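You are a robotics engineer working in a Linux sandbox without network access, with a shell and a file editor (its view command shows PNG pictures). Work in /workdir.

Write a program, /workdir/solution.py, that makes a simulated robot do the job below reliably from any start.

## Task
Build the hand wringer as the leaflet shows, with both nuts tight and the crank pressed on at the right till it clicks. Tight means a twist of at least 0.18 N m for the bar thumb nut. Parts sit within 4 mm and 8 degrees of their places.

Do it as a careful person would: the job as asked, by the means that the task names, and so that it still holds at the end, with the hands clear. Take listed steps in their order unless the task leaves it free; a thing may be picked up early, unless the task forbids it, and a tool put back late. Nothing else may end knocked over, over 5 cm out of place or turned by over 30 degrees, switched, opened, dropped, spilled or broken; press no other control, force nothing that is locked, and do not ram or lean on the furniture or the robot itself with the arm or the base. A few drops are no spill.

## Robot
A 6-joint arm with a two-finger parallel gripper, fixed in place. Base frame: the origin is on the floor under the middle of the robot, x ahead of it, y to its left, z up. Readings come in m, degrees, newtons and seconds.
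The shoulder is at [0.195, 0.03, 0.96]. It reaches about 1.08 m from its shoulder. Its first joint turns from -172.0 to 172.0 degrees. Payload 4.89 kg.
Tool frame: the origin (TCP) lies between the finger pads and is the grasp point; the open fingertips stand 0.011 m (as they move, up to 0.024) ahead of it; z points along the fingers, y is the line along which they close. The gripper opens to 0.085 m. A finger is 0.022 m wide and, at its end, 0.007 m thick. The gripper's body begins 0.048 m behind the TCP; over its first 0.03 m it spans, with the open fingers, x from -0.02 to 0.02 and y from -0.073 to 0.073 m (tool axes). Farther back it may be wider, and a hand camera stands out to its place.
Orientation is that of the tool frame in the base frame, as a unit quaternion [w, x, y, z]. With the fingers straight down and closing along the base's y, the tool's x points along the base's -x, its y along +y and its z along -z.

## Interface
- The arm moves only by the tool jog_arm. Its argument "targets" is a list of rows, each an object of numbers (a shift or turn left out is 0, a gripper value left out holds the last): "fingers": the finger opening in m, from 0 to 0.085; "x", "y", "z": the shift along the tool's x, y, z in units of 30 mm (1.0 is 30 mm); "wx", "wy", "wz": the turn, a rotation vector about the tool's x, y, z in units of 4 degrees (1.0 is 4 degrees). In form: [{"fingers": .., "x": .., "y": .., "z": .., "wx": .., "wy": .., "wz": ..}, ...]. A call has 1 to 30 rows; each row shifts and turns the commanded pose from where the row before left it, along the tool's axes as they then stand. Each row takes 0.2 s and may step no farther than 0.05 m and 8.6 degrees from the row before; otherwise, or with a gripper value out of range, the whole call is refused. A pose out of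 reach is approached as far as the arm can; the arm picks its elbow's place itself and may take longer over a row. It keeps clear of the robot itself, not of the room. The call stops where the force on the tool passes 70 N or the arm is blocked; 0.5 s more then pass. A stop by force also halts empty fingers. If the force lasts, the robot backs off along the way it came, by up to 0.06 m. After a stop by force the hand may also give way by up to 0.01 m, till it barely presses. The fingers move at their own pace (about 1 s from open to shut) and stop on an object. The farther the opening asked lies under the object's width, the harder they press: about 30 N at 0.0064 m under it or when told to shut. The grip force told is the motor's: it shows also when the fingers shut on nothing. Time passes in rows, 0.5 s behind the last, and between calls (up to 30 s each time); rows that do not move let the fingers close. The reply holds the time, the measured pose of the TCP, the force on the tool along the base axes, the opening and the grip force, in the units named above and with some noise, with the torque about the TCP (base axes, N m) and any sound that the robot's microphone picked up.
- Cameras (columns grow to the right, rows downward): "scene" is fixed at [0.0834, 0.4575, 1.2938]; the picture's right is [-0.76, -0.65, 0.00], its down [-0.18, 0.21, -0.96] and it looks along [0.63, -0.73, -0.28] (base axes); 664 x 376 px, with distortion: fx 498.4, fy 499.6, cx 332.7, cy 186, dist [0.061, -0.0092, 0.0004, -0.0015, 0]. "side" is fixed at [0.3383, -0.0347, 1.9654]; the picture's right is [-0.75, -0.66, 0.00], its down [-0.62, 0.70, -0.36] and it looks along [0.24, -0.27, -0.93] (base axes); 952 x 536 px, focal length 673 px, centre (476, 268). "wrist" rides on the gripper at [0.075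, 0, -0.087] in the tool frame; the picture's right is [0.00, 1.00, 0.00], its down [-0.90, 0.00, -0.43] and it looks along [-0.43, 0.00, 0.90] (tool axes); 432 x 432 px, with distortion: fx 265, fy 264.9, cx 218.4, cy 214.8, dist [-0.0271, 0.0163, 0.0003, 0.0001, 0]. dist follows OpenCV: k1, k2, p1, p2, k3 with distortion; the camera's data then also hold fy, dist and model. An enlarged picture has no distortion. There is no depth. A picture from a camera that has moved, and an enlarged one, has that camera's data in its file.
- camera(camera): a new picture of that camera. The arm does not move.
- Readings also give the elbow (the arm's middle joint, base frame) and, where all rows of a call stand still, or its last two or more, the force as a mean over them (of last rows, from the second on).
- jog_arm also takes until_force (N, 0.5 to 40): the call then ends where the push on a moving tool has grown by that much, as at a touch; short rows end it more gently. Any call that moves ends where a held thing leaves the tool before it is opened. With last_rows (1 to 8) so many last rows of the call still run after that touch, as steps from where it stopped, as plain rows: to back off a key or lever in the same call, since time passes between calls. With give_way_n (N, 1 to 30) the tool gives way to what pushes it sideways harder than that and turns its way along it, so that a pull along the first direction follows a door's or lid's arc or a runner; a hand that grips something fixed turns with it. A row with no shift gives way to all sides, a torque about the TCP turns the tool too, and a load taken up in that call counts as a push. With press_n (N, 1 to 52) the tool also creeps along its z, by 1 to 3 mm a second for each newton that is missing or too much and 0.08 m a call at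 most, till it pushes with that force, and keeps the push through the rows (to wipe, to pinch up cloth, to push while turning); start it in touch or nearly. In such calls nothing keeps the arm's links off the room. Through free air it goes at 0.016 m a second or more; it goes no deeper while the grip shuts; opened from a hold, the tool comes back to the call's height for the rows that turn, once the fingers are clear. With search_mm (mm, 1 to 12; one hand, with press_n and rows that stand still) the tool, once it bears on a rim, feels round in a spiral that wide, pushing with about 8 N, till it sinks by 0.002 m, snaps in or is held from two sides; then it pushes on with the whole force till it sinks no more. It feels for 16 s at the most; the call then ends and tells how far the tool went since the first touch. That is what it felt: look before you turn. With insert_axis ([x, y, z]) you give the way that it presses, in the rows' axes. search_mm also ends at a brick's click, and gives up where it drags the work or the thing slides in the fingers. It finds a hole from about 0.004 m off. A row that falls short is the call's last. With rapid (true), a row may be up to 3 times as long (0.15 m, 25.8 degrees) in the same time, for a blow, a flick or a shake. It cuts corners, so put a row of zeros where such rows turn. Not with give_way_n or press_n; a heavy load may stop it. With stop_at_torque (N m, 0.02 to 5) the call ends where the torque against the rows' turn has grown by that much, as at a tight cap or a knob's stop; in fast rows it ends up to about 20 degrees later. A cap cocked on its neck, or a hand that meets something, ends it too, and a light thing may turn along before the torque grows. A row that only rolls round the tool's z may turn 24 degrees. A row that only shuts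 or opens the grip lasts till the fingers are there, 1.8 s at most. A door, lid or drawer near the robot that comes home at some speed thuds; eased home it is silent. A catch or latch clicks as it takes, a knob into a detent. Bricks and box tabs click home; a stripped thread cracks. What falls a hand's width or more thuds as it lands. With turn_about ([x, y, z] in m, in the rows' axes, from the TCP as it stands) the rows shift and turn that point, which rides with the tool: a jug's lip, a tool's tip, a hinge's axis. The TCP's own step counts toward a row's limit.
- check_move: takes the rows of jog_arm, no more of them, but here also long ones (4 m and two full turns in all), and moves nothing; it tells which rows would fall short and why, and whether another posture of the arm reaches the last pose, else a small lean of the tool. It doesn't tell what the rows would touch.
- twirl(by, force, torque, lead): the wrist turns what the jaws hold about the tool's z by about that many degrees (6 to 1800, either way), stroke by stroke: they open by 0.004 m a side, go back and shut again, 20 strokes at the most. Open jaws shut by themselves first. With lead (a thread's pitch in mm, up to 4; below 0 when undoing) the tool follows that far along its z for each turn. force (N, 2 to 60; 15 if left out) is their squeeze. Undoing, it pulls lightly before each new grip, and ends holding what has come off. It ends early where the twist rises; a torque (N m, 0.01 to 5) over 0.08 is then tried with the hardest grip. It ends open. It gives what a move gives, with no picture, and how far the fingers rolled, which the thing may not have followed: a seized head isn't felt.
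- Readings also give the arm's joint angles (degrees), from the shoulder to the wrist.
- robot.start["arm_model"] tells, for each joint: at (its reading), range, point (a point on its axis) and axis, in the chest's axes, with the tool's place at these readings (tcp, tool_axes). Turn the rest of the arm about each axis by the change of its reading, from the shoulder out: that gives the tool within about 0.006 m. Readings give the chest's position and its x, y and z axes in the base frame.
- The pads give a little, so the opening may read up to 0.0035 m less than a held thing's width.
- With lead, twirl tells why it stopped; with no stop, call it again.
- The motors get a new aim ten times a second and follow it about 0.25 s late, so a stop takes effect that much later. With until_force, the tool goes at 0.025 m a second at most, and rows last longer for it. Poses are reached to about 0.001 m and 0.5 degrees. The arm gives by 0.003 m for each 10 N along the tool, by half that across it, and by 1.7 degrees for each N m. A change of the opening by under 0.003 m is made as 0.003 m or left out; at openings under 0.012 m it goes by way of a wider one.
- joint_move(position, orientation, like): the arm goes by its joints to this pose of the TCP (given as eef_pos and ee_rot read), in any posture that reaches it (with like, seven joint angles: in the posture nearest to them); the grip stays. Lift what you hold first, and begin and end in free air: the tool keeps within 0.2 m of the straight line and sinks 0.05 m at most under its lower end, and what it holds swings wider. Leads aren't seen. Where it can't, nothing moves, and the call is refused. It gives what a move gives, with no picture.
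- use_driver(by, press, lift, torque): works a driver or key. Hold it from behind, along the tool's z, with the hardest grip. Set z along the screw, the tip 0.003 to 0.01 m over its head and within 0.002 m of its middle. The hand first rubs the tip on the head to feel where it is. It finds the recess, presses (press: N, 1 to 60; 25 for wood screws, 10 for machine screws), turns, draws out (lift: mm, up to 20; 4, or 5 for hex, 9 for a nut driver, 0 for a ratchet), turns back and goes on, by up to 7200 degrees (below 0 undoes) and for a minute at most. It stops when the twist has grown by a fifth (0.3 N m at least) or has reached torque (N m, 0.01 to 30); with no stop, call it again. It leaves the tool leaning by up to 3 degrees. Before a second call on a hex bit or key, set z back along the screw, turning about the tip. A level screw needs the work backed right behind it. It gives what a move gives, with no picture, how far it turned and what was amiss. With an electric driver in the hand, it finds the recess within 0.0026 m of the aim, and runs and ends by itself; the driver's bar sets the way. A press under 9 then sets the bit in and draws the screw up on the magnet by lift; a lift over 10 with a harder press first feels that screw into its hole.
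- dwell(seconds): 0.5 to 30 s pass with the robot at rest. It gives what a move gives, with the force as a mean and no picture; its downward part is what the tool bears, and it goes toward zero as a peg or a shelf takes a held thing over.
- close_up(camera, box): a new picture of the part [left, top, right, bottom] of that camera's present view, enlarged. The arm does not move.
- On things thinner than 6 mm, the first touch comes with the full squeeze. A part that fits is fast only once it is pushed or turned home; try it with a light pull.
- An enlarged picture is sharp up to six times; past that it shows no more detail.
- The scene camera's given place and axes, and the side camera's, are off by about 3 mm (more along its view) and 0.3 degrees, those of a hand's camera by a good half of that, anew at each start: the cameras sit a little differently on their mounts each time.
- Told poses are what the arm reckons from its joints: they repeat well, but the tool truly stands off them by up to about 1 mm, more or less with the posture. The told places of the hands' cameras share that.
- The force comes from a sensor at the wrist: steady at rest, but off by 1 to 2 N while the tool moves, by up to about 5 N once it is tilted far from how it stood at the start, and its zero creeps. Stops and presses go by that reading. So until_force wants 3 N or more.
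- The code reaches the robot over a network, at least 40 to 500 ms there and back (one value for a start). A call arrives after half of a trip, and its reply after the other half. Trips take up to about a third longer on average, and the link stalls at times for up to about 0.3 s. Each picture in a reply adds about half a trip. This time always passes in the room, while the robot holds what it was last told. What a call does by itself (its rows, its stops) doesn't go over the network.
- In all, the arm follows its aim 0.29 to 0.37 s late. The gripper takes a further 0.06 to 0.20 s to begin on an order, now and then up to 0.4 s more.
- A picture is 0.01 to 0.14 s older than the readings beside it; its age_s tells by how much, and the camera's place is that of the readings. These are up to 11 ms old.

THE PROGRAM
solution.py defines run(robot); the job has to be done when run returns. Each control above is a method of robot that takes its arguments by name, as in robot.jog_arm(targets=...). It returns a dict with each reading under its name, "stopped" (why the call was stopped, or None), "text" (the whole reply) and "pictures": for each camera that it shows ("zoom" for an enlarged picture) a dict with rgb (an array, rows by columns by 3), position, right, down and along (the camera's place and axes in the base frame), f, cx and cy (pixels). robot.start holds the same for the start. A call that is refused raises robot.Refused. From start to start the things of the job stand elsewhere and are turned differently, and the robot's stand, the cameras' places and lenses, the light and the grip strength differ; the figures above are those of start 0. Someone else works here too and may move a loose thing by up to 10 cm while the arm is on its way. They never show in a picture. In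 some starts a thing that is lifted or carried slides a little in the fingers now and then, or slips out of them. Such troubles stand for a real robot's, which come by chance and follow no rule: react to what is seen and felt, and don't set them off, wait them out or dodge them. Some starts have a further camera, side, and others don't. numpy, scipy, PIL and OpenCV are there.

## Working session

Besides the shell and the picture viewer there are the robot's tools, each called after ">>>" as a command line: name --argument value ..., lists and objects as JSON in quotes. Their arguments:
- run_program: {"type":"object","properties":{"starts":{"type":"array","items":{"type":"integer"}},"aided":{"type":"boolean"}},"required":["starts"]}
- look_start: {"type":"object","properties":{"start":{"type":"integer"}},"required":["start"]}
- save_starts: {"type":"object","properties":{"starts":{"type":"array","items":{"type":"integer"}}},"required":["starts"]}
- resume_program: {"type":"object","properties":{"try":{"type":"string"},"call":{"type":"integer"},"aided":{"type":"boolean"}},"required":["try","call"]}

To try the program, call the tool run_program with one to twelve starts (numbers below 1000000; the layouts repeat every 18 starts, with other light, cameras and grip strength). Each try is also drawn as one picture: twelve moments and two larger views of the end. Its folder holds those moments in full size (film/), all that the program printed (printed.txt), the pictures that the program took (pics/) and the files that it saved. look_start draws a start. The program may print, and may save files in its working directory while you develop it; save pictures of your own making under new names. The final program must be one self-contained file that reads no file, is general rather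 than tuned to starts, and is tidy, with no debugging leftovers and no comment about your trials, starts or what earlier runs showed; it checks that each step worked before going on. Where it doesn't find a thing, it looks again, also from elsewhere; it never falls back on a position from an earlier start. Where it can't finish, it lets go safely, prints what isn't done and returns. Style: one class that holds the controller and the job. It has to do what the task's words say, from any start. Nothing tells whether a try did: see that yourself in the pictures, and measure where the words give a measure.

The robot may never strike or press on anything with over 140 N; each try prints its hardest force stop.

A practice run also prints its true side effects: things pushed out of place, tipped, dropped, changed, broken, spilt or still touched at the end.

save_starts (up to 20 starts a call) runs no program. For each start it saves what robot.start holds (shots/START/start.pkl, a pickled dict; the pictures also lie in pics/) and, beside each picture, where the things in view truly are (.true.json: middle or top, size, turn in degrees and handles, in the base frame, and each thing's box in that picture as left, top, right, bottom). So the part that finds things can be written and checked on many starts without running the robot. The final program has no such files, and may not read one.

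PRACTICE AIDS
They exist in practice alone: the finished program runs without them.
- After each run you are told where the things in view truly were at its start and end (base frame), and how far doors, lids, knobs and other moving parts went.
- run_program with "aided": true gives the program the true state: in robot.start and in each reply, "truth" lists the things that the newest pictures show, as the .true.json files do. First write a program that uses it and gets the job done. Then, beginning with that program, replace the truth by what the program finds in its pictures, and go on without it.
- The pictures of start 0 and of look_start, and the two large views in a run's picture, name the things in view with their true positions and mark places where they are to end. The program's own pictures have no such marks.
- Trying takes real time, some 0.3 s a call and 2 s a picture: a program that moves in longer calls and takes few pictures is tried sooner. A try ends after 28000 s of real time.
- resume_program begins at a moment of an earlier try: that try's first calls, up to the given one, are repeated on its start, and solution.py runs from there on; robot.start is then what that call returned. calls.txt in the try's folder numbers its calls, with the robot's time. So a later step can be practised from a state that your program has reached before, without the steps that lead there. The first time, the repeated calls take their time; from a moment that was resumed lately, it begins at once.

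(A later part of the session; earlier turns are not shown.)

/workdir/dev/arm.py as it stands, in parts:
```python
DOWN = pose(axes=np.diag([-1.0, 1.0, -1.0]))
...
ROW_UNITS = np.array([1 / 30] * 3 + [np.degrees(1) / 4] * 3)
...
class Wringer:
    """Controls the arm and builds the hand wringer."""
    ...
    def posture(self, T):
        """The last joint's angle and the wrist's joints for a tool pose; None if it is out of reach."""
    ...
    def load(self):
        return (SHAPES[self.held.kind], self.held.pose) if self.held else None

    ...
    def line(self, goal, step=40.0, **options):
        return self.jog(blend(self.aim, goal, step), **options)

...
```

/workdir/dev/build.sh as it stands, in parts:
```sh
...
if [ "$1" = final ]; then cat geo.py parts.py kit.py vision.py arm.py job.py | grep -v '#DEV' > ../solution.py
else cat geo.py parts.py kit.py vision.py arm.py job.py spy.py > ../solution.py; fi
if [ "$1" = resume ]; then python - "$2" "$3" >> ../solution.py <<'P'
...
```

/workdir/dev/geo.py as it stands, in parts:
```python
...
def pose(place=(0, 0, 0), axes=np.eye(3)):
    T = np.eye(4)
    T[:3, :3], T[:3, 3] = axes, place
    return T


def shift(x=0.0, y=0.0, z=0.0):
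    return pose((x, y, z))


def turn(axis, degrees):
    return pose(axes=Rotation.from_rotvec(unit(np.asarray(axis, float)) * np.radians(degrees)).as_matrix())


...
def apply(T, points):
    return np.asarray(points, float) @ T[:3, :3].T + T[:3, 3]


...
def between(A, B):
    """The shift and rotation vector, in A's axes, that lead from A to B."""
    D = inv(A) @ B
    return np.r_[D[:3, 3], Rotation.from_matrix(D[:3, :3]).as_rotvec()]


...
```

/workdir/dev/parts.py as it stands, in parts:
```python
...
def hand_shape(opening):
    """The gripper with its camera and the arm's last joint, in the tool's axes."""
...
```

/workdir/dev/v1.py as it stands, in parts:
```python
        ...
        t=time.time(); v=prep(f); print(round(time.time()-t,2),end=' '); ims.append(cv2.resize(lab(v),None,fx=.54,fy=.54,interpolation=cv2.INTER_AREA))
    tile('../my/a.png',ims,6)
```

```bash
cd /workdir/dev; sed -n 1,290p job.py
```

```text
    # ------------------------------------------------------------ finding the frame and the parts

    def look(self, point=None, size=None, corners=None):
        """A picture with its paints told apart and the hand taken out."""
        return self.prepared(self.snap(point, size, corners))

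    def prepared(self, view):
        paint_maps(view, self.board_colour)
        view.hiders = []
        return knowing(view, [(hand_shape(round(view.opening)), view.tool)])

    def viewpoint(self, point, back, reach, yaw, lean):
        axes = facing_down(yaw, lean)
        return pose(point + unit(np.array(back)) * reach - apply(axes, self.camera[:3, 3]), axes[:3, :3])

    def find_frame(self):
        """Finds the frame from over the bench's front edge, then measures it and the camera's mount from all round."""
        views = []
        for row in ((-200, -400), (0, -550, -300)):
            for y in row:
                if self.travel(shift(430, y, 1240) @ facing_down(0, 12), OPEN):
                    views.append(self.look())
            seeds = scattered([p for view in views for p in blobs(view, 'green', WORK_LEVEL + 15, 6000)], 40)
            fits = [rough_fit(FRAME, [(Z, 180)], views, p - 15 * Z, 60, np.arange(-60, 61, 6))[0] for p in seeds]
            if not fits:
                continue
            fit = refine(FRAME, max(fits, key=lambda f: f.score).pose, views, (8, 5, 3, 2),
                         (10, 10, 10, 0.3, 0.3, 5), (1.5, 0.2))
            log('frame rough', fit.pose[:3, 3].round(1), round(fit.edges, 2))  #DEV
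            if fit.edges > 0.6:
                self.frame = fit.pose if fit.pose[0, 0] > 0 else fit.pose @ turn(Z, 180)
                if self.calibrate():
                    return
        raise Unfinished('the frame was not found')

    def calibrate(self):
        point, views = apply(self.frame, (0, 0, 90)), []
        for yaw, lean, back in ((0, -15, (-0.1, 0, 1)), (70, 5, (-0.2, -0.55, 1)), (10, 20, (-0.9, 0, 1)),
                                (-90, 0, (0, 0.5, 1)), (-150, -10, (0.1, 0.1, 1))):
            if self.travel(self.viewpoint(point, back, 330, yaw, lean)):
                views.append(self.look(point, 290))
        fit = refine(FRAME, self.frame, views, (7, 5, 3, 2, 1.4, 1), (5, 5, 5, 0.3, 0.3, 2), (0.3, 0.04), (3, 0.25))
        log('frame', fit.pose[:3, 3].round(1), round(fit.edges, 2), len(views), show(fit.mount))  #DEV
        if len(views) < 3 or fit.edges < 0.6:
            return False
        self.frame, self.camera_error = fit.pose, self.camera_error @ fit.mount
        return True

    def ground(self, point):
        """The point of the board, the bench or the frame's base under a point."""
        top = np.r_[apply(inv(self.frame), point)[:2], 20]
        drop = min(20 - BENCH, *(cast(solid, top, -Z[None])[0][0] for solid in (GROUND, FRAME)))
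        return apply(self.frame, top - drop * Z)

    def overview(self, y, forward):
        """Two pictures of the bench, side by side, from above a place along it."""
        for back in range(0, 200, 40):
            T = (self.frame @ shift(-125 - back + 2 * forward, y * (1 - back / 600), 325)
                 @ facing_down(np.sign(y) * back / 4, 9 + back / 8 + forward / 3))
            if self.clearance(T, OPEN) > 14 and self.travel(T, OPEN):
                width = self.lens.size[0]
                edge = int(0.6 * width)
                return [self.snap(corners=[left, 0, left + edge, edge]) for left in (0, width - edge)]
        return []

    def survey(self, forward=0):
        """Looks over the whole bench for the parts that are still loose."""
        side = 1 if (inv(self.frame) @ self.aim)[1, 3] > 0 else -1
        shots = [view for y in (240, 20, -210, -420)[::side] for view in self.overview(y + 3 * forward, forward)]
        spots = apply(self.frame, list(product(range(-200, -70, 20), range(-400, 350, 30), [0])))
        samples = [view.smooth[v, u] for view in shots
                   for u, v in project(view, apply(inv(view.eye), spots)).astype(int)
                   if 0 <= u < view.size[0] and 0 <= v < 0.8 * view.size[1]]
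        if len(samples) > 50 and not self.built:
            self.board_colour = np.median(samples, axis=0)
        self.loose = [thing for thing in self.loose if thing.kind is None]
        views = [knowing(self.prepared(view), self.obstacles()) for view in shots]
        for name, sort in KINDS.items():
            missing = sort.count - sum(part.kind == name for part in self.built)
            for fit in self.candidates(name, views)[:missing]:
                known = len(self.loose)
                self.note_loose(name, fit.pose)
                views = [knowing(view, [(thing.solid, thing.pose) for thing in self.loose[known:]]) for view in views]
                log('  survey', name, round(fit.colour, 2), show(inv(self.frame) @ fit.pose @ pose(sort.solid.centre)))  #DEV

    def candidates(self, name, views):
        """Rough poses of a kind of part in views of the bench, the likeliest first."""
        sort, solid = KINDS[name], SHAPES[name]
        seeds = []
        for view, paint in product(views, sort.paints):
            eye = apply(inv(self.frame), view.eye[:3, 3])
            for point in blobs(view, paint, self.frame[2, 3] + 12, 0.12 * solid.radius ** 2):
                place = apply(inv(self.frame), point)
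                if (distance(WORK_AREA, place[None])[0] < 0
                        and cast(ROOM, eye, unit(place - eye)[None])[0][0] > np.linalg.norm(place - eye)):
                    seeds.append(point)
        fits, kept = [], []
        for point in scattered(seeds, 0.5 * solid.radius):
            seeing = [view for view in views if shows(view, point)]
            if seeing:
                fits += rough_fit(solid, sort.rests, seeing, self.ground(point), 0.5 * solid.radius + 6, (-3, 0, 4))[:1]
        taken = [place for other, place in self.mistakes if other == name]
        for fit in sorted(fits, key=lambda f: -f.colour):
            middle = apply(fit.pose, solid.centre)
            if fit.colour > 0.1 and all(np.linalg.norm(middle - place) > 0.9 * solid.radius for place in taken):
                kept.append(fit)
                taken.append(middle)
        return kept

    def note_loose(self, name, T):
        """Enters a loose part in the map, and the cradles under a roller that lies clear of the board."""
        thing = SimpleNamespace(kind=name, solid=SHAPES[name], pose=T, sharp=False, trouble=0)
        self.loose.append(thing)
        if 'roller' in name and not self.built and sum(other.kind is None for other in self.loose) < 2:
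            self.loose.append(SimpleNamespace(kind=None, solid=CRADLES, pose=self.levelled(name, T)))
        return thing

    def forget(self, thing):
        self.loose = [other for other in self.loose if other is not thing]

    @staticmethod
    def levelled(name, T):
        """The pose of a round part, spun about its axis so that it stands as upright as it can."""
        axle = KINDS[name].axle
        if axle is None:
            return T
        top, up = (Z if axle @ Y else X), T[2, :3]
        return T @ turn(axle, np.degrees(np.arctan2(np.cross(top, up) @ axle, top @ up)))

    def views_of(self, solid, T, count, skip=None):
        """Enlarged pictures of a solid from several sides."""
        point, size = apply(T, solid.centre), 2 * solid.radius + 45
        views = []
        for station in self.stations(point, size, count + 2, skip):
            if len(views) < count and self.travel(station, OPEN):
                views.append(knowing(self.look(point, size), self.obstacles(skip)))
        return views

    def measure(self, thing):
        """Takes a loose part's exact pose; tells whether it is where the map has it."""
        solid, sort = thing.solid, KINDS[thing.kind]
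        views = self.views_of(solid, thing.pose, 3, thing)
        if len(views) < 2:
            return False
        point = self.ground(apply(thing.pose, solid.centre))
        fit = fine_fit(solid, views, rough_fit(solid, sort.rests, views, point, 18, range(-8, 13, 4)))
        log('measure', thing.kind, len(views), round(fit.colour, 2), round(fit.edges, 2), show(inv(self.frame) @ fit.pose), round(self.height(solid, fit.pose), 1))  #DEV
        if fit.colour < 0.35 or fit.edges < 0.5:
            return False
        sunk = min(self.height(solid, fit.pose), 0)
        thing.pose, thing.sharp = self.levelled(thing.kind, lifted(fit.pose, -sunk)), True
        return True

    def locate(self, name):
        """A loose part of a kind, exactly measured; the bench is surveyed again where the map fails."""
        for forward in (None, 0, 14, 7, 20):
            if forward is not None:
                self.survey(forward)
            things = [thing for thing in self.loose if thing.kind == name]
            for thing in sorted(things, key=lambda t: (t.trouble, np.linalg.norm(t.pose[:3, 3] - self.aim[:3, 3]))):
                if self.measure(thing):
                    return thing
                self.forget(thing)
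                if forward is not None:
                    self.mistakes.append((name, apply(thing.pose, thing.solid.centre)))
        raise Unfinished(f'no {name} was found')

    # ------------------------------------------------------------ planning grips

    def ways_to_lie(self, name, T):
        """The poses that a round part may as well be taken to have."""
        axle = KINDS[name].axle
        if axle is None:
            return [T]
        if abs(T[2, :3] @ axle) > 0.8:
            return [T @ spin for spin in spins(axle, range(0, 180, 15))]
        return [T @ spin for spin in spins(axle, (0, 12, -12, 24, -24) if axle @ Y else [0])]

    def slant_costs(self, grips, T):
        """What each grip of a part at a pose costs for the tool's slant; infinite where the tips meet the ground."""
        tools = inv(self.frame) @ T @ np.array([grip.pose for grip in grips])
        tips = np.array([[(x, y, fingertip(grip.width), 1) for x in (-11, 11)
                          for y in (-grip.width / 2 - 7, grip.width / 2 + 7)] for grip in grips])
        heights = distance(GROUND, np.einsum('nij,nkj->nki', tools, tips)[..., :3].reshape(-1, 3))
        slant = np.degrees(np.arccos(np.clip(-tools[:, 2, 2], -1, 1)))
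        return np.where((heights.reshape(-1, 4).min(axis=1) > TIP_GAP) & (slant < 68), slant / 100 + (slant / 60) ** 3,
                        np.inf)

    def grip_options(self, name, T, seats_only):
        grips = [grip for grip in KINDS[name].grips if grip.seats or not seats_only]
        options = [(grip.cost + cost, lie, grip) for lie in self.ways_to_lie(name, T)
                   for grip, cost in zip(grips, self.slant_costs(grips, lie)) if np.isfinite(cost)]
        return sorted(options, key=lambda option: option[0])

    def access(self, name, T, grip, skip):
        """The opening with which the hand can come to a grip of a part at a pose, or None."""
        tool = T @ grip.pose
        posture = self.posture(tool)
        if (posture is None or posture.spare < 10 or abs(posture.roll) > self.arm.roll_limit - 8
                or self.height(hand_shape(round(grip.width)), tool) < TIP_GAP):
            return None
        for opening in sorted({min(round(grip.width + 2 * play), OPEN) for play in (7, 4.5, 3)}, reverse=True):
            if all(gap(hand_shape(width), grip.pose @ shift(z=-back), SHAPES[name], np.eye(4), 2) > 0.8
                   and self.clearance(tool @ shift(z=-back), width, skip=skip, ground=False) > 2.5
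                   for width, back in ((round(grip.width + 3), 0), (opening, 0), (opening, 18), (opening, APPROACH))):
                return opening
        return None

    def seating(self, step, grip_pose, width, margin=2.0):
        """The seat (of those alike) that suits a grip best, and how far above it the hand must let go; or None."""
        best = None
        for alike in KINDS[step.kind].alike:
            seat = self.frame @ step.seat @ alike
            way = self.frame[:3, :3] @ step.way
            tool, opening = seat @ grip_pose, min(width + 5, OPEN)
            posture = self.posture(tool)
            if posture is None or posture.spare < 5 * margin or abs(posture.roll) > self.arm.roll_limit - 4 * margin:
                continue
            cost = (abs(posture.roll) / 200) ** 2
            if best and cost >= best.cost:
                continue
            drop = next((out for out in range(0, step.drop + 1, 4)
                         if self.clearance(pose(way * out) @ tool, opening) > (3 if step.drop else margin)), None)
            if drop is not None and all(self.clearance(pose(way * out) @ tool, width) > margin + 0.5
                                        for out in np.linspace(drop, step.stand_off + 20, 8)[1:]):
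                best = SimpleNamespace(seat=seat, drop=drop, cost=cost)
        return best

    def direct_plan(self, step, T, skip):
        """A grip that takes a part from a pose straight to its seat."""
        seatings, best = self.seatings.setdefault(step.name, {}), None
        for cost, lie, grip in self.grip_options(step.kind, T, True):
            if best and cost > best.cost:
                break
            if seatings.get(id(grip), True) is None:
                continue
            opening = self.access(step.kind, lie, grip, skip)
            if opening:
                if id(grip) not in seatings:
                    seatings[id(grip)] = self.seating(step, grip.pose, grip.width)
                seating = seatings[id(grip)]
                if seating:
                    cost += (seating.cost + 0.03 * seating.drop + (self.posture(lie @ grip.pose).roll / 300) ** 2
                             + 0.3 * (opening < min(grip.width + 12, OPEN)))
                    if best is None or cost < best.cost:
                        best = SimpleNamespace(cost=cost, lie=lie, grip=grip, opening=opening, target=None)
        return best

    def free_spots(self, solid, skip):
        """Places on the board with room to set a part down and take it anew."""
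        spots = []
        for x, y in product(range(-170, -30, 30), range(-350, 300, 35)):
            point = apply(self.frame, (x, y, 5))
            room = min([distance(other, apply(inv(T), point)[None])[0] for other, T in self.obstacles(skip)]
                       + [1.5 * (x + 215), 1.5 * (y + 430)]) - solid.radius
            if room > 8:
                far = np.linalg.norm((point - self.arm.base)[:2])
                spots.append((abs(far - 600) / 8 - min(room, 70), apply(self.frame, (x, y, 0))))
        return scattered([point for _, point in sorted(spots, key=lambda spot: spot[0])], 70)[:3]

    def detour_plan(self, step, T, skip, turns=3):
        """A grip and a place to set the part down, from where it comes to its seat in fewer grips."""
        sort, solid = KINDS[step.kind], SHAPES[step.kind]
        now = T[2, :3] @ sort.ready
        ups = [sort.ready] + [up for up in (X, -X, Y, -Y, Z, -Z) if turns > 1 and now - 0.5 < up @ sort.ready < 0.5
                              and any(np.array_equal(up, sign * np.array(rest)) for rest, _ in sort.rests
                                      for sign in (SIDES if up @ Z == 0 else [1]))
                              and (turns > 2 or up @ sort.ready > now + 0.5)]
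        spots = self.free_spots(solid, skip)
        options = self.grip_options(step.kind, T, False)
        for up in sorted(ups, key=lambda up: -up @ sort.ready) if spots and options else ():
            rest = upright(up)
            rest = pose(-apply(rest, solid.centre) * (1, 1, 0) - Z * apply(rest, solid.hull)[:, 2].min()) @ rest
            costs = self.slant_costs([grip for _, _, grip in options], pose(spots[0]) @ rest)
            picks, onward = 0, {}
            for i in np.argsort(costs + [option[0] for option in options]):
                _, lie, grip = options[i]
                if not np.isfinite(costs[i]) or picks > 12:
                    break
                opening = self.access(step.kind, lie, grip, skip)
                picks += bool(opening)
                targets = [(k, pose(spot) @ turn(Z, yaw) @ rest) for k, (spot, yaw)
                           in enumerate(product(spots, range(0, 360, 20))) if opening]
                for k, target in sorted(targets, key=lambda t: self.strain(t[1] @ grip.pose) + t[0] // 18):
                    if onward.get(k, True) and self.access(step.kind, target, grip, skip):
                        if k not in onward:
                            onward[k] = (self.direct_plan(step, target, skip) if up is sort.ready
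                                         else self.detour_plan(step, target, skip, turns - 1))
                        if onward[k]:
```

```bash
cd /workdir/dev; sed -n 291,560p job.py; grep "JOG FAIL" ../runs/010_start41/log.txt | head -2
```

```text
                            return SimpleNamespace(lie=lie, grip=grip, opening=opening, target=target)
        return None

    def strain(self, T):
        """How awkward a tool pose is for the arm."""
        posture = self.posture(T)
        return (posture.roll / 150) ** 2 + ((posture.spare - 250) / 200) ** 2 if posture else np.inf

    # ------------------------------------------------------------ taking and setting down

    def settle(self, goal, way, pivot=None):
        """Comes to a pose along a way, with a last turn about the rollers' axis: the arm stops a little short of
        its aim, and so does that where it matters least."""
        pivot = pose(goal[:3, 3] if pivot is None else pivot)
        before = pose(4 * way) @ pivot @ turn(self.frame[:3, 1], 1.2) @ inv(pivot) @ goal
        return self.jog(blend(self.aim, before) + [before, goal, goal])

    def pick(self, thing, plan):
        """Takes a part, after a last look that it still lies there."""
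        solid, tool = thing.solid, plan.lie @ plan.grip.pose
        if not self.travel(tool @ shift(z=-APPROACH), plan.opening):
            return False
        size = min(2 * solid.radius + 40, 220)
        view = knowing(self.look(apply(plan.lie, solid.centre), size), self.obstacles(thing))
        fit = refine(solid, plan.lie, [view], (3, 2, 1.2, 0.8), (1.5, 1.5, 1.5, 1, 1, 1), (0, 0))
        log('last look', round(fit.edges, 2), int(fit.count), show(inv(plan.lie) @ fit.pose), 'grip', show(plan.grip.pose), plan.opening)  #DEV
        if fit.edges < 0.45 or differ(solid, plan.lie, fit.pose) > 4:
            return False
        tool = tool @ shift(y=(apply(fit.pose, solid.centre) - apply(plan.lie, solid.centre)) @ tool[:3, 1])
        reached = self.line(tool @ shift(z=-APPROACH + 8)) and self.line(tool, until_force=8)
        if not reached and apart(self.tool, tool)[0] > 2:
            log('blocked', show(inv(tool) @ self.tool), self.force)  #DEV
            self.line(self.aim @ shift(z=-APPROACH))
            return False
        self.fingers(0)
        log('gripped', round(self.opening, 1), self.force)  #DEV
        if not -5 < self.opening - plan.grip.width < 2:
            self.let_go(plan.opening)
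            return False
        self.forget(thing)
        self.held = SimpleNamespace(kind=thing.kind, pose=inv(plan.grip.pose), width=self.opening)
        self.line(lifted(self.aim, 4), 2)
        for height in range(30, 200, 20):
            above = self.raised(self.aim, self.aim[2, 3] + height)
            if self.clearance(above, self.opening, self.load) > 8:
                break
        self.line(above)
        return self.holding() and self.see_held()

    def holding(self):
        """Whether the part is still between the fingers."""
        if self.held and self.opening < self.held.width - 4:
            log('lost', self.reading['text'])  #DEV
            self.held = None
        return self.held is not None

    def held_views(self):
        """Pictures of the held part and what lies under it."""
        solid, T = self.load[0], self.tool @ self.held.pose
        if solid.radius < 50:
            return [self.look(apply(T, solid.centre) - 10 * Z, 2 * solid.radius + 55)]
        ends = apply(T, [(0, y, solid.centre[2]) for y in (-80, 80)])
        return [self.look(max(ends, key=lambda end: end @ self.tool[:3, 0]), 90), self.look()]

    def see_held(self, views=None):
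        """Measures how the part sits in the fingers, where it can slide over the pads and turn on them."""
        views = views or self.held_views()
        solid, tool = self.load[0], views[0].tool
        views = [knowing(view, self.obstacles()) for view in views]
        closing = np.abs(self.held.pose[1, :3])
        slack = np.r_[3 - 2.6 * closing, 0.6 + 4 * closing]
        fits = [refine(solid, tool @ self.held.pose, views, (3, 2, 1.2, 0.7, 0.5), slack, (0, 0))]
        log('held', round(fits[0].edges, 2), int(fits[0].count), show(inv(tool @ self.held.pose) @ fits[0].pose), round(self.opening, 1))  #DEV
        self.held.pose = inv(tool) @ fits[0].pose
        return True

    def let_go(self, opening, way=None):
        """Opens the fingers and draws the hand back."""
        self.fingers(opening)
        self.held = None
        self.line(self.aim @ shift(z=-APPROACH) if way is None else pose(way) @ self.aim)

    def put_down(self, target, opening):
        """Sets the held part down at a pose, by touch."""
        name, solid = self.held.kind, self.load[0]
        tool = target @ inv(self.held.pose)
        if not (self.travel(lifted(tool, 25)) and self.holding()):
            return False
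        self.line(lifted(tool, 5))
        self.line(lifted(tool, -3), 1, until_force=3)
        log('put down', show(inv(tool) @ self.tool), self.force)  #DEV
        place = self.tool @ self.held.pose
        self.let_go(opening)
        self.note_loose(name, place)
        return True

    # ------------------------------------------------------------ fitting the parts

    def line_up(self, step, hover):
        """Brings the held part to a pose before its seat, by pictures that show both it and the frame."""
        way, own = self.frame[:3, :3] @ step.way, inv(self.frame) @ hover
        goal, lags = hover @ inv(self.held.pose), []
        if not self.travel(pose(way * 20) @ goal):
            return False
        for look in range(5):
            if not (self.settle(goal, way, hover[:3, 3]) and self.holding()):
                return False
            views = self.held_views()
            if not self.see_held(views):
                return False
            tool = views[0].tool
            views = [knowing(view, self.obstacles()[1:] + [(self.load[0], tool @ self.held.pose)]) for view in views]
            frame = refine(FRAME, self.frame, views, (2.5, 1.5, 1, 0.6), (1, 1, 0.6, 0.05, 0.05, 0.1), (0, 0))
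            wanted = frame.pose @ own
            part = self.aligned(step.kind, tool @ self.held.pose, wanted)
            error = between(inv(self.frame) @ part @ inv(own), inv(self.frame) @ wanted @ inv(own))
            across = np.linalg.norm(np.cross(wanted[:3, 3] - part[:3, 3], way))
            askew = np.linalg.norm(error[3:] * (0.5, 0.2, 1)) * self.load[0].radius
            log('line up', round(frame.edges, 2), int(frame.count), show(inv(self.frame) @ frame.pose), 'error', show(inv(part) @ wanted), 'lag', show(inv(goal) @ tool))  #DEV
            keep_views(step.name, views, [(FRAME, frame.pose), (self.load[0], tool @ self.held.pose)])  #DEV
            if max(across, askew) < (0.3 + 0.1 * look) * (3 if step.tilt else 1):
                return True
            lags.append(between(goal, tool))
            goal = wanted @ inv(part) @ tool @ small(-np.mean(lags + [np.zeros(6)], axis=0))
        return False

    @staticmethod
    def aligned(name, T, like):
        """The pose of a round part, spun about its axis to come nearest to another pose."""
        axle = KINDS[name].axle
        return T if axle is None else T @ turn(axle, np.degrees(between(T, like)[3:] @ axle))

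    def short_of(self, goal, step):
        """How far the tool stands out from a goal along a step's way."""
        return (self.tool[:3, 3] - goal[:3, 3]) @ self.frame[:3, :3] @ step.way

    def insert(self, step):
        """Takes the held part to its seat, fits it and lets go."""
        seating = self.seating(step, inv(self.held.pose), self.held.width, 0.3)
        if not seating: log('no seating')  #DEV
        if not seating:
            return False
        out = pose(self.frame[:3, :3] @ step.way * step.stand_off)
        middle = pose(self.load[0].centre)
        tilts = [middle @ turn(X, side * step.tilt) @ inv(middle) for side in SIDES]
        tilt = min(tilts, key=lambda tilt: (seating.seat @ tilt @ inv(self.held.pose))[2, 2])
        if not self.line_up(step, out @ seating.seat @ tilt):
            return False
        goal = inv(out) @ self.aim
        if step.kind == 'thumb nut':
            return self.screw_on(step, goal)
        if step.kind == 'crank':
            return self.press_on(step, goal)
        if step.tilt:
            goal = self.level_between_posts(step, goal, goal @ self.held.pose @ inv(tilt) @ inv(self.held.pose))
        if goal is None or not self.lower(step, goal, seating.drop):
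            self.line(lifted(self.aim, step.stand_off + 20 - (self.tool @ self.held.pose)[2, 3] + seating.seat[2, 3]))
            return False
        self.let_go(min(self.held.width + 8, OPEN), Z * (step.stand_off - seating.drop + 15))
        return True

    def level_between_posts(self, step, tilted, level):
        """Passes the tilted pan between the posts and levels it there, giving way to them; gives the new goal."""
        if not self.line(lifted(tilted, step.entry), 20, until_force=6):
            return None
        free, across = self.force, self.frame[:3, 1]
        stages = blend(lifted(tilted, step.entry), lifted(level, step.entry), angle=4.1)
        aside = 0.0
        for stage in stages[1:]:
            self.line(pose(aside * across) @ stage)
            push = (self.force - free) @ across
            aside += np.sign(push) * (0.15 * abs(push) + 0.35) * (abs(push) > 0.8)
            log('level', round(push, 1), round(aside, 1))  #DEV
        return pose(aside * across) @ level

    def lower(self, step, goal, drop):
        """Lowers the held part by touch, and tries again close by where it catches."""
        for nudge in NUDGES:
            aim = pose(self.frame[:3, :2] @ nudge) @ goal
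            if not step.tilt:
                self.line(lifted(aim, step.entry + 6), 20, until_force=8 if not any(nudge) else None)
            if (self.line(lifted(aim, step.entry - 5), 1.5, until_force=4)
                    and self.line(lifted(aim, drop + 4), 20, until_force=8)):
                self.line(lifted(aim, drop or -3), 1.2, until_force=4)
            short = self.short_of(goal, step) - drop
            log('lower', step.name, nudge, 'drop', drop, 'short', round(short, 1), self.force, self.reading['moment'], bool(self.reading['stopped']))  #DEV
            if not self.holding() or short < 2.5:
                return self.holding()
            self.line(lifted(self.aim, max(step.entry + 6 - short - drop, 6)))
        return False

    def screw_on(self, step, goal):
        self.line(lifted(goal, 16))
        self.line(lifted(goal, 5), 1, until_force=4)
        log('nut touch', round(self.short_of(goal, step), 1), self.force, self.reading['text'])  #DEV
        for _ in range(4):
            self.reading = self.robot.twirl(by=1800, force=15, torque=0.26, lead=1)
            self.aim = self.tool
            log('twirl', round(self.short_of(goal, step), 1), self.reading['text'])  #DEV
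            if self.short_of(goal, step) < 1:
                break
        self.let_go(40, 40 * Z)
        return True

    def press_on(self, step, goal):
        way = self.frame[:3, :3] @ step.way
        self.line(pose(way * 21) @ goal)
        self.line(pose(way * -3) @ goal, 2, until_force=6)
        log('crank touch', round(self.short_of(goal, step), 1), self.force, self.reading['text'])  #DEV
        for push in (15, 25, 40):
            self.line(pose(way * -15) @ goal, 2, until_force=push)
            log('crank push', round(self.short_of(goal, step), 1), self.force, self.reading['text'])  #DEV
            if 'click' in self.reading['text']:
                break
        self.let_go(40)
        return True

    def inspect(self, step):
        """Where the part of a step is, if it is at or near its seat."""
        solid, seat = SHAPES[step.kind], self.frame @ step.seat
        views = self.views_of(solid, seat, 3)
        near = refine(solid, seat, views, (2, 1.2, 0.8), (1, 1, 1, 1, 1, 1))
        fit = fine_fit(solid, views, [near])
        log('inspect', step.name, len(views), round(near.edges, 2), int(near.count), show(inv(seat) @ near.pose), '|', round(fit.edges, 2), round(fit.colour, 2), show(inv(seat) @ fit.pose))  #DEV
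        keep_views('seen ' + step.name, views, [(solid, fit.pose)])  #DEV
        return fit.pose

    def do(self, step):
        for _ in range(6):
            thing = self.locate(step.kind)
            plan = self.direct_plan(step, thing.pose, thing) or self.detour_plan(step, thing.pose, thing)
            log('plan', plan and plan.target is not None, self.reading['time_s'])  #DEV
            if not (plan and self.pick(thing, plan)):
                thing.trouble += 1
            elif plan.target is not None:
                self.put_down(plan.target, plan.opening)
            elif self.insert(step):
                self.inspect(step)
                self.built.append(SimpleNamespace(kind=step.kind, pose=self.frame @ step.seat))
                return
            if self.held:
                raise Unfinished('stuck')
        raise Unfinished(f'the {step.name} could not be fitted')

    def build(self):
        if self.frame is None:
            self.find_frame()
            self.survey()
        for step in STEPS[len(self.built):]:
            checkpoint(self, step)  #DEV
            self.do(step)


def run(robot):
    robot = Spy(robot)  #DEV
    wringer = Wringer(robot)
    restore(wringer)  #DEV
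    try:
        wringer.build()
    except Unfinished as reason:
        print('Not done:', reason)
[109] JOG FAIL 14 10 time_s: 221.5 | eef_pos: [0.3155, -0.1165, 0.9577] | ee_rot: [0.333, -0.187, 0.916, 0.123] | ft_force: [1.7, -1.2, 0.9] | moment: [0.11, 0.27, 0.16] | opening: 0.0376 | finger_force: 0.0 | joint angles: [-94.4, -40.6, 0.0, 145.0, 76.7, 57.6, -125.7] | elbow: [0.0879, 0.2752, 1.282] | out of reach, approached as far as the arm can: row 21 (row 21: the arm would meet the robot's body; short by 0.011 m and 8.0 degrees) | joints allow a turn about the tool's z of: [300.0, -50.0] | chest position: [-0.0, -0.0001, 0.9601] | chest axes: [[1.0, 0.0, 0.0], [0.0, 1.0, 0.0001], [0.0, -0.0001, 1.0]]
[116] JOG FAIL 22 14 time_s: 238.6 | eef_pos: [0.2952, -0.1389, 0.9647] | ee_rot: [0.303, -0.168, 0.933, 0.094] | ft_force: [0.9, -1.0, 0.6] | moment: [0.12, 0.15, 0.1] | opening: 0.0372 | finger_force: 0.1 | joint angles: [-98.1, -42.5, 0.0, 143.6, 77.3, 60.7, -124.8] | elbow: [0.1079, 0.283, 1.273] | out of reach, approached as far as the arm can: row 7 (row 7: the arm would meet the robot's body; short by 0.011 m and 7.0 degrees) | joints allow a turn about the tool's z of: [300.0, -50.0] | chest position: [-0.0, -0.0001, 0.9601] | chest axes: [[1.0, 0.0, 0.0], [0.0, 1.0, 0.0], [0.0, 0.0, 1.0]]
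```

```bash
cd /workdir; ls runs/010_start41 runs/010_start41/film | head -60; ls start0/pics; python -c "
import pickle
s=pickle.load(open('shots/0/start.pkl','rb'))
print(s['arm_model']); print(s['text'][:1500]); print(s.keys())"
```

```text
runs/010_start41:
calls.txt
film
film.png
log.txt
pics
printed.txt
solution.py
state102.pkl
state28.pkl
state69.pkl
v047_1_drip_pan.pkl
v047_2_drip_pan.pkl
v069_3_seen_drip_pan.pkl
v069_4_seen_drip_pan.pkl
v069_5_seen_drip_pan.pkl
v086_6_left_bearing_block.pkl
v088_7_left_bearing_block.pkl
v090_8_left_bearing_block.pkl
v102_10_seen_left_bearing_block.pkl
v102_11_seen_left_bearing_block.pkl
v102_9_seen_left_bearing_block.pkl

runs/010_start41/film:
00_42s.png
01_54s.png
02_78s.png
03_91s.png
04_105s.png
05_127s.png
06_150s.png
07_180s.png
08_203s.png
09_234s.png
10_284s.png
11_307s.png
000_scene.json
000_scene.png
000_side.json
000_side.png
000_wrist.json
000_wrist.png
{'at': [-77.67, -12.39, 0.0, 96.96, 84.53, 89.99, -77.7], 'range': [[-170.0, 170.0], [-95.0, 112.0], [0.0, 0.0], [2.0, 164.0], [-66.0, 273.0], [-170.0, 170.0], [-175.0, 175.0]], 'point': [[0.06, 0.0, 0.0], [0.1948, 0.0295, 0.0], [0.1948, 0.0295, 0.0], [0.0474, 0.0906, 0.4151], [0.1307, -0.2906, 0.4522], [0.2548, -0.2635, 0.4522], [0.2761, -0.3611, 0.3522]], 'axis': [[0.0, 0.0, 1.0], [0.9769, 0.2136, 0.0], [0.0, 0.0, 0.0], [0.9769, 0.2136, 0.0], [-0.9769, -0.2136, 0.0], [-0.2136, 0.9769, 0.0006], [0.0, 0.0006, -1.0]], 'slides': [False, False, False, False, False, False, False], 'tcp': [0.2762, -0.361, 0.2101], 'tool_axes': [[-1.0, -0.0006, 0.0], [-0.0006, 1.0, 0.0006], [0.0, 0.0006, -1.0]]}
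time_s: 0.0
eef_pos: [0.2762, -0.3608, 1.1701]
ee_rot: [0.0, -0.001, 1.0, 0.0]
ft_force: [0.0, 0.0, 0.0]
moment: [0.0, 0.0, 0.0]
opening: 0.0852
finger_force: 0.1
joint angles: [-77.7, -12.4, 0.0, 97.0, 84.5, 90.0, -77.7]
elbow: [0.0472, 0.091, 1.3751]
chest position: [-0.0, 0.0001, 0.96]
chest axes: [[1.0, 0.0004, 0.0], [-0.0004, 1.0, 0.0], [0.0, 0.0, 1.0]]
dict_keys(['stopped', 'text', 'time_s', 'eef_pos', 'ee_rot', 'ft_force', 'moment', 'opening', 'finger_force', 'joint angles', 'elbow', 'chest position', 'chest axes', 'pictures', 'arm_model'])
```

View /workdir/runs/010_start41/film/10_284s.png

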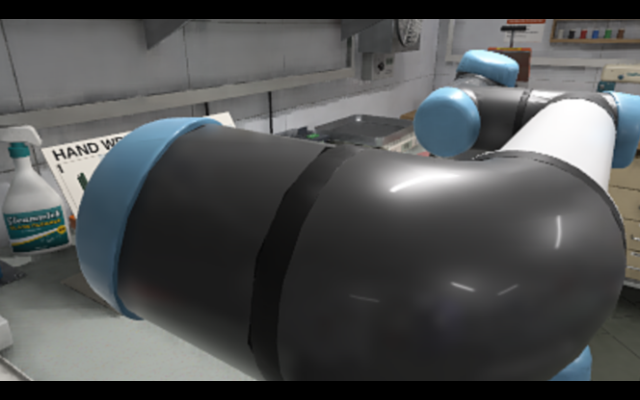

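```bash
cd /workdir/dev; cat > e6.py <<'E'

def run(robot):
    import pickle,re
    w=Wringer(robot)
    w.line(shift(450,-300,1150)@DOWN)
    rng=np.random.default_rng(0); out=[]
    def rows(path):
        return [dict(zip(('x','y','z','wx','wy','wz'),map(float,between(A,B)*ROW_UNITS))) for A,B in zip([w.aim]+path,path)]
    for n in range(260):
        az=np.radians(rng.uniform(-75,35)); d=np.array([np.cos(az),np.sin(az),0])
        z=rng.choice([900,900,930,980,1050,1130,1220]); slant=rng.choice([0,0,15,30,45,55]); sd=rng.uniform(-180,180); yaw=np.degrees(az)+rng.uniform(-130,130)
        R=turn(np.array([np.cos(np.radians(sd)),np.sin(np.radians(sd)),0]),slant)@turn(Z,yaw)@DOWN
        path=[pose(np.array([60,0,z])+d*r)@R for r in np.linspace(520,130,27)]
        ok=[w.posture(T) is not None for T in path]
        if not ok[0]: continue
        path=path[:ok.index(False)] if False in ok else path
        try: rep=robot.check_move(targets=rows(path))
        except Exception as e: out.append((path,'REF '+str(e))); continue
        out.append((path,rep['text']))
        if n<3: print({k:v for k,v in rep.items() if k!='pictures'})
    pickle.dump(out,open('probe.pkl','wb'))
E
cat geo.py parts.py kit.py vision.py arm.py e6.py | grep -v '#DEV' > ../solution.py
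```

```text
(no output)
```

>>> run_program --starts '[41]'

```text
start 41: the program ran to its end; ended at 104 s after 261 calls; force stops 0; side effects: none; picture: runs/011_start41/film.png
truly, at the start (base frame, m): drip pan middle [0.539, -0.444, 0.901], turned 4.0 degrees; bearing block middle [0.35, -0.098, 0.905], turned 122.0 degrees; pressure block middle [0.53, -0.09, 0.909], turned -95.0 degrees; bearing block middle [0.441, -0.132, 0.905], turned 36.0 degrees; pressure block middle [0.6, -0.09, 0.909], turned -5.0 degrees; drive roller middle [0.49, 0.07, 0.915], turned -90.0 degrees; pressure roller middle [0.49, -0.01, 0.915], turned -90.0 degrees; top bar middle [0.444, -0.679, 0.905], turned -167.0 degrees; bar thumb nut middle [0.474, -0.542, 0.899], turned -89.0 degrees; bar thumb nut middle [0.631, -0.596, 0.899], turned 29.0 degrees; wringer crank middle [0.382, -0.494, 0.903], turned 17.0 degrees; hand wringer leaflet middle [0.75, -0.07, 1.013], turned -90.0 degrees
truly, at the end (base frame, m): drip pan middle [0.539, -0.444, 0.901], turned 4.0 degrees; bearing block middle [0.35, -0.098, 0.905], turned 122.0 degrees; pressure block middle [0.53, -0.09, 0.909], turned -95.0 degrees; bearing block middle [0.441, -0.132, 0.905], turned 36.0 degrees; pressure block middle [0.6, -0.09, 0.909], turned -5.0 degrees; drive roller middle [0.49, 0.07, 0.915], turned -90.0 degrees; pressure roller middle [0.49, -0.01, 0.915], turned -90.0 degrees; top bar middle [0.444, -0.679, 0.905], turned -167.0 degrees; bar thumb nut middle [0.474, -0.542, 0.899], turned -89.0 degrees; bar thumb nut middle [0.631, -0.596, 0.899], turned 29.0 degrees; wringer crank middle [0.382, -0.494, 0.903], turned 17.0 degrees; wringer frame middle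 [0.55, -0.25, 0.98], turned -90.0 degrees; hand wringer work board middle [0.49, -0.28, 0.896], turned -90.0 degrees; hand wringer leaflet middle [0.75, -0.07, 1.013], turned -90.0 degrees
{'stopped': None, 'text': 'every row is in reach', 'every row is in reach': ''}
{'stopped': None, 'text': "would fall short: row 27 (row 27: the arm would meet the robot's body; short by 0.009 m and 0.0 degrees; no clear posture reaches the last pose from here; it does with the tool turned by [-12.0, -8.0, 2.0] degrees about the base axes)", 'would fall short': "row 27 (row 27: the arm would meet the robot's body; short by 0.009 m and 0.0 degrees; no clear posture reaches the last pose from here; it does with the tool turned by [-12.0, -8.0, 2.0] degrees about the base axes)"}
{'stopped': None, 'text': 'every row is in reach', 'every row is in reach': ''}
```

```bash
cd /workdir/dev; cat data.py; cat > b1.py <<'E'
import pickle,re,collections
src=''.join(open(f).read() for f in 'geo.py parts.py kit.py vision.py arm.py job.py spy.py'.split()); exec(src)
s=pickle.load(open('../shots/5/start.pkl','rb'))
w=Wringer(SimpleNamespace(start=s))
out=pickle.load(open('../runs/011_start41/probe.pkl','rb'))
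print(collections.Counter(re.sub(r'[-\d.]+','#',m) for p,t in out for m in re.findall(r'row \d+: ([^;)]*)',t)))
for p,t in out[:400]:
    m=re.search(r'row (\d+): ([^;)]*)',t)
    if m:
        k=int(m.group(1))-1; T=p[k]; ps=w.posture(T)
        print(k,len(p),T[:3,3].round(),T[:3,2].round(2),T[:3,0].round(2),'wr',ps.joints[0].round(),'in',ps.joints[2].round(),m.group(2)[10:40])
E
python b1.py | cut -c1-200 | head -90
```

```text
import sys,pickle,glob,os,time
G={}
def boot(*names):
    src=''.join(open('/workdir/dev/'+n+'.py').read() for n in names); open('/tmp/_all.py','w').write(src)
    exec(compile(src,'/tmp/_all.py','exec'),G); return G
def loadv(f,H=None):
    import numpy as np,cv2
    d=pickle.load(open(f,'rb')); v=G['SimpleNamespace'](**d)
    v.smooth=cv2.GaussianBlur(v.rgb.astype(np.float32),(0,0),0.8); v.tone=np.sqrt(v.smooth+4); v.name=f.split('/')[-1][:-4]
    v.eye=v.told@(np.eye(4) if H is None else H); return v
def draw(view,items,sc=1,hiders=()):
    import numpy as np,cv2
    im=cv2.resize(view.rgb[:,:,::-1],None,fx=sc,fy=sc,interpolation=cv2.INTER_CUBIC if sc>1 else cv2.INTER_AREA)
    im=(255*(im/255.)**0.7).astype(np.uint8)
    for solid,T in items:
        l=G['outline'](solid,G['inv'](view.eye)@T,view,[(s,G['inv'](view.eye)@P) for s,P in hiders],spacing=2.5/sc)
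        for p,w in zip(l.pixels,l.weight):
            q=np.round((p+0.5)*sc-0.5).astype(int); im[q[1]:q[1]+1,q[0]:q[0]+1]=(255,255,0) if w==1 else (255,0,255)
    return im
def tile(name,ims,cols):
    import numpy as np,cv2
    ims=list(ims)
    while len(ims)%cols: ims.append(ims[0]*0)
    cv2.imwrite(name,np.vstack([np.hstack(ims[i:i+cols]) for i in range(0,len(ims),cols)]))
Counter({"the arm would meet the robot's body": 62, 'joint # at its end (# is at the shoulder': 3})
26 27 [ 186.   32. 1050.] [-0.51  0.64 -0.57] [-0.43 -0.77 -0.48] wr [ 309. -123. 1189.] in [ 276.  -76. 1271.] uld meet the robot's body
21 22 [ 124. -195.  900.] [ 0.  0. -1.] [-0.83  0.55  0.  ] wr [ 124. -195. 1142.] in [ 163. -103. 1142.] uld meet the robot's body
21 22 [260. -43. 900.] [ 0.  0. -1.] [-0.58  0.81  0.  ] wr [ 260.  -43. 1142.] in [ 200.   37. 1142.] uld meet the robot's body
26 27 [ 113. -119.  930.] [-0.69 -0.16 -0.71] [ 0.45  0.67 -0.59] wr [ 280.  -79. 1101.] in [ 226.   -2. 1136.] uld meet the robot's body
24 27 [203. -72. 980.] [ 0.    0.82 -0.57] [-0.69  0.41  0.59] wr [ 203. -270. 1119.] in [ 201. -212. 1201.] uld meet the robot's body
20 22 [278.  32. 930.] [-0.05  0.25 -0.97] [-0.13 -0.96 -0.25] wr [ 289.  -30. 1164.] in [ 217.   37. 1185.] uld meet the robot's bodyTraceback (most recent call last):
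  File "/workdir/dev/b1.py", line 11, in <module>
    print(k,len(p),T[:3,3].round(),T[:3,2].round(2),T[:3,0].round(2),'wr',ps.joints[0].round(),'in',ps.joints[2].round(),m.group(2)[10:40])
                                                                          ^^^^^^^^^
AttributeError: 'NoneType' object has no attribute 'joints'
```

```bash
cd /workdir/dev; cat > b1.py <<'E'
import pickle,re,collections
src=''.join(open(f).read() for f in 'geo.py parts.py kit.py vision.py arm.py job.py spy.py'.split()); exec(src)
s=pickle.load(open('../shots/5/start.pkl','rb'))
w=Wringer(SimpleNamespace(start=s)); print(w.arm)
out=pickle.load(open('../runs/011_start41/probe.pkl','rb'))
H=hand_shape(85)
data=[]
for p,t in out:
    m=re.search(r'row (\d+): ([^;)]*)',t)
    if m and 'body' not in m.group(2): continue
    k=int(m.group(1))-1 if m else len(p)
    for i,T in enumerate(p[:k+1]):
        if i>=k-3: data.append((T,i==k,t if i==k else ''))
pickle.dump(data,open('body.pkl','wb'))
import matplotlib; matplotlib.use('Agg'); import matplotlib.pyplot as P
f,ax=P.subplots(1,3,figsize=(18,6))
for T,bad,t in data:
    pts=apply(T,np.outer(np.linspace(0,-240,13),Z))
    ax[0].plot(pts[:,0],pts[:,1],'r' if bad else 'g',lw=.6 if bad else .2); ax[0].plot(*pts[0,:2],'r.' if bad else 'g,')
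    ax[1].plot(np.hypot(pts[:,0]-60,pts[:,1]),pts[:,2],'r' if bad else 'g',lw=.6 if bad else .2)
    ax[2].plot(np.hypot(pts[:,0],pts[:,1]),pts[:,2],'r' if bad else 'g',lw=.6 if bad else .2)
for a in ax: a.set_aspect('equal')
P.tight_layout(); P.savefig('../my/a.png',dpi=80)
E
python b1.py | cut -c1-300 | head -90
```

```text
namespace(base=array([ 60.2,   0. , 959.9]), upper=np.float64(425.02899391124936), fore=np.float64(391.9782901948525), offset=np.float64(134.03674999999998), link=np.float64(100.08874999999998), hand=np.float64(242.01352999999995), roll_limit=171.0)Traceback (most recent call last):
  File "/workdir/dev/b1.py", line 15, in <module>
    import matplotlib; matplotlib.use('Agg'); import matplotlib.pyplot as P
    ^^^^^^^^^^^^^^^^^
ModuleNotFoundError: No module named 'matplotlib'
```

```bash
cd /workdir/dev; cat > b2.py <<'E'
import pickle,re,collections
src=''.join(open(f).read() for f in 'geo.py parts.py kit.py vision.py arm.py job.py spy.py'.split()); exec(src)
data=pickle.load(open('body.pkl','rb'))
im=np.full((700,1500,3),255,np.uint8)
for T,bad,t in sorted(data,key=lambda d:d[1]):
    pts=apply(T,np.outer(np.linspace(0,-240,13),Z)); c=(0,0,255) if bad else (120,200,120)
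    a=np.c_[pts[:,0]+100,350-pts[:,1]-150]; b=np.c_[np.hypot(pts[:,0]-60,pts[:,1])+600,1480-pts[:,2]]; d=np.c_[np.hypot(pts[:,0],pts[:,1])+1000,1480-pts[:,2]]
    for q in (a,b,d):
        cv2.polylines(im,[np.int32(q)],False,c); cv2.circle(im,tuple(map(int,q[0])),3 if bad else 1,c,-1)
cv2.circle(im,(160,200),4,(0,0,0),-1)
for r in range(0,400,100): cv2.line(im,(600+r,0),(600+r,700),(0,0,0)); cv2.line(im,(1000+r,0),(1000+r,700),(0,0,0)); cv2.circle(im,(160,200),r,(0,0,0))
for z in range(800,1400,100): cv2.line(im,(600,1480-z),(1500,1480-z),(0,0,0))
cv2.imwrite('../my/a.png',im)
E
python b2.py
```

```text
(no output)
```

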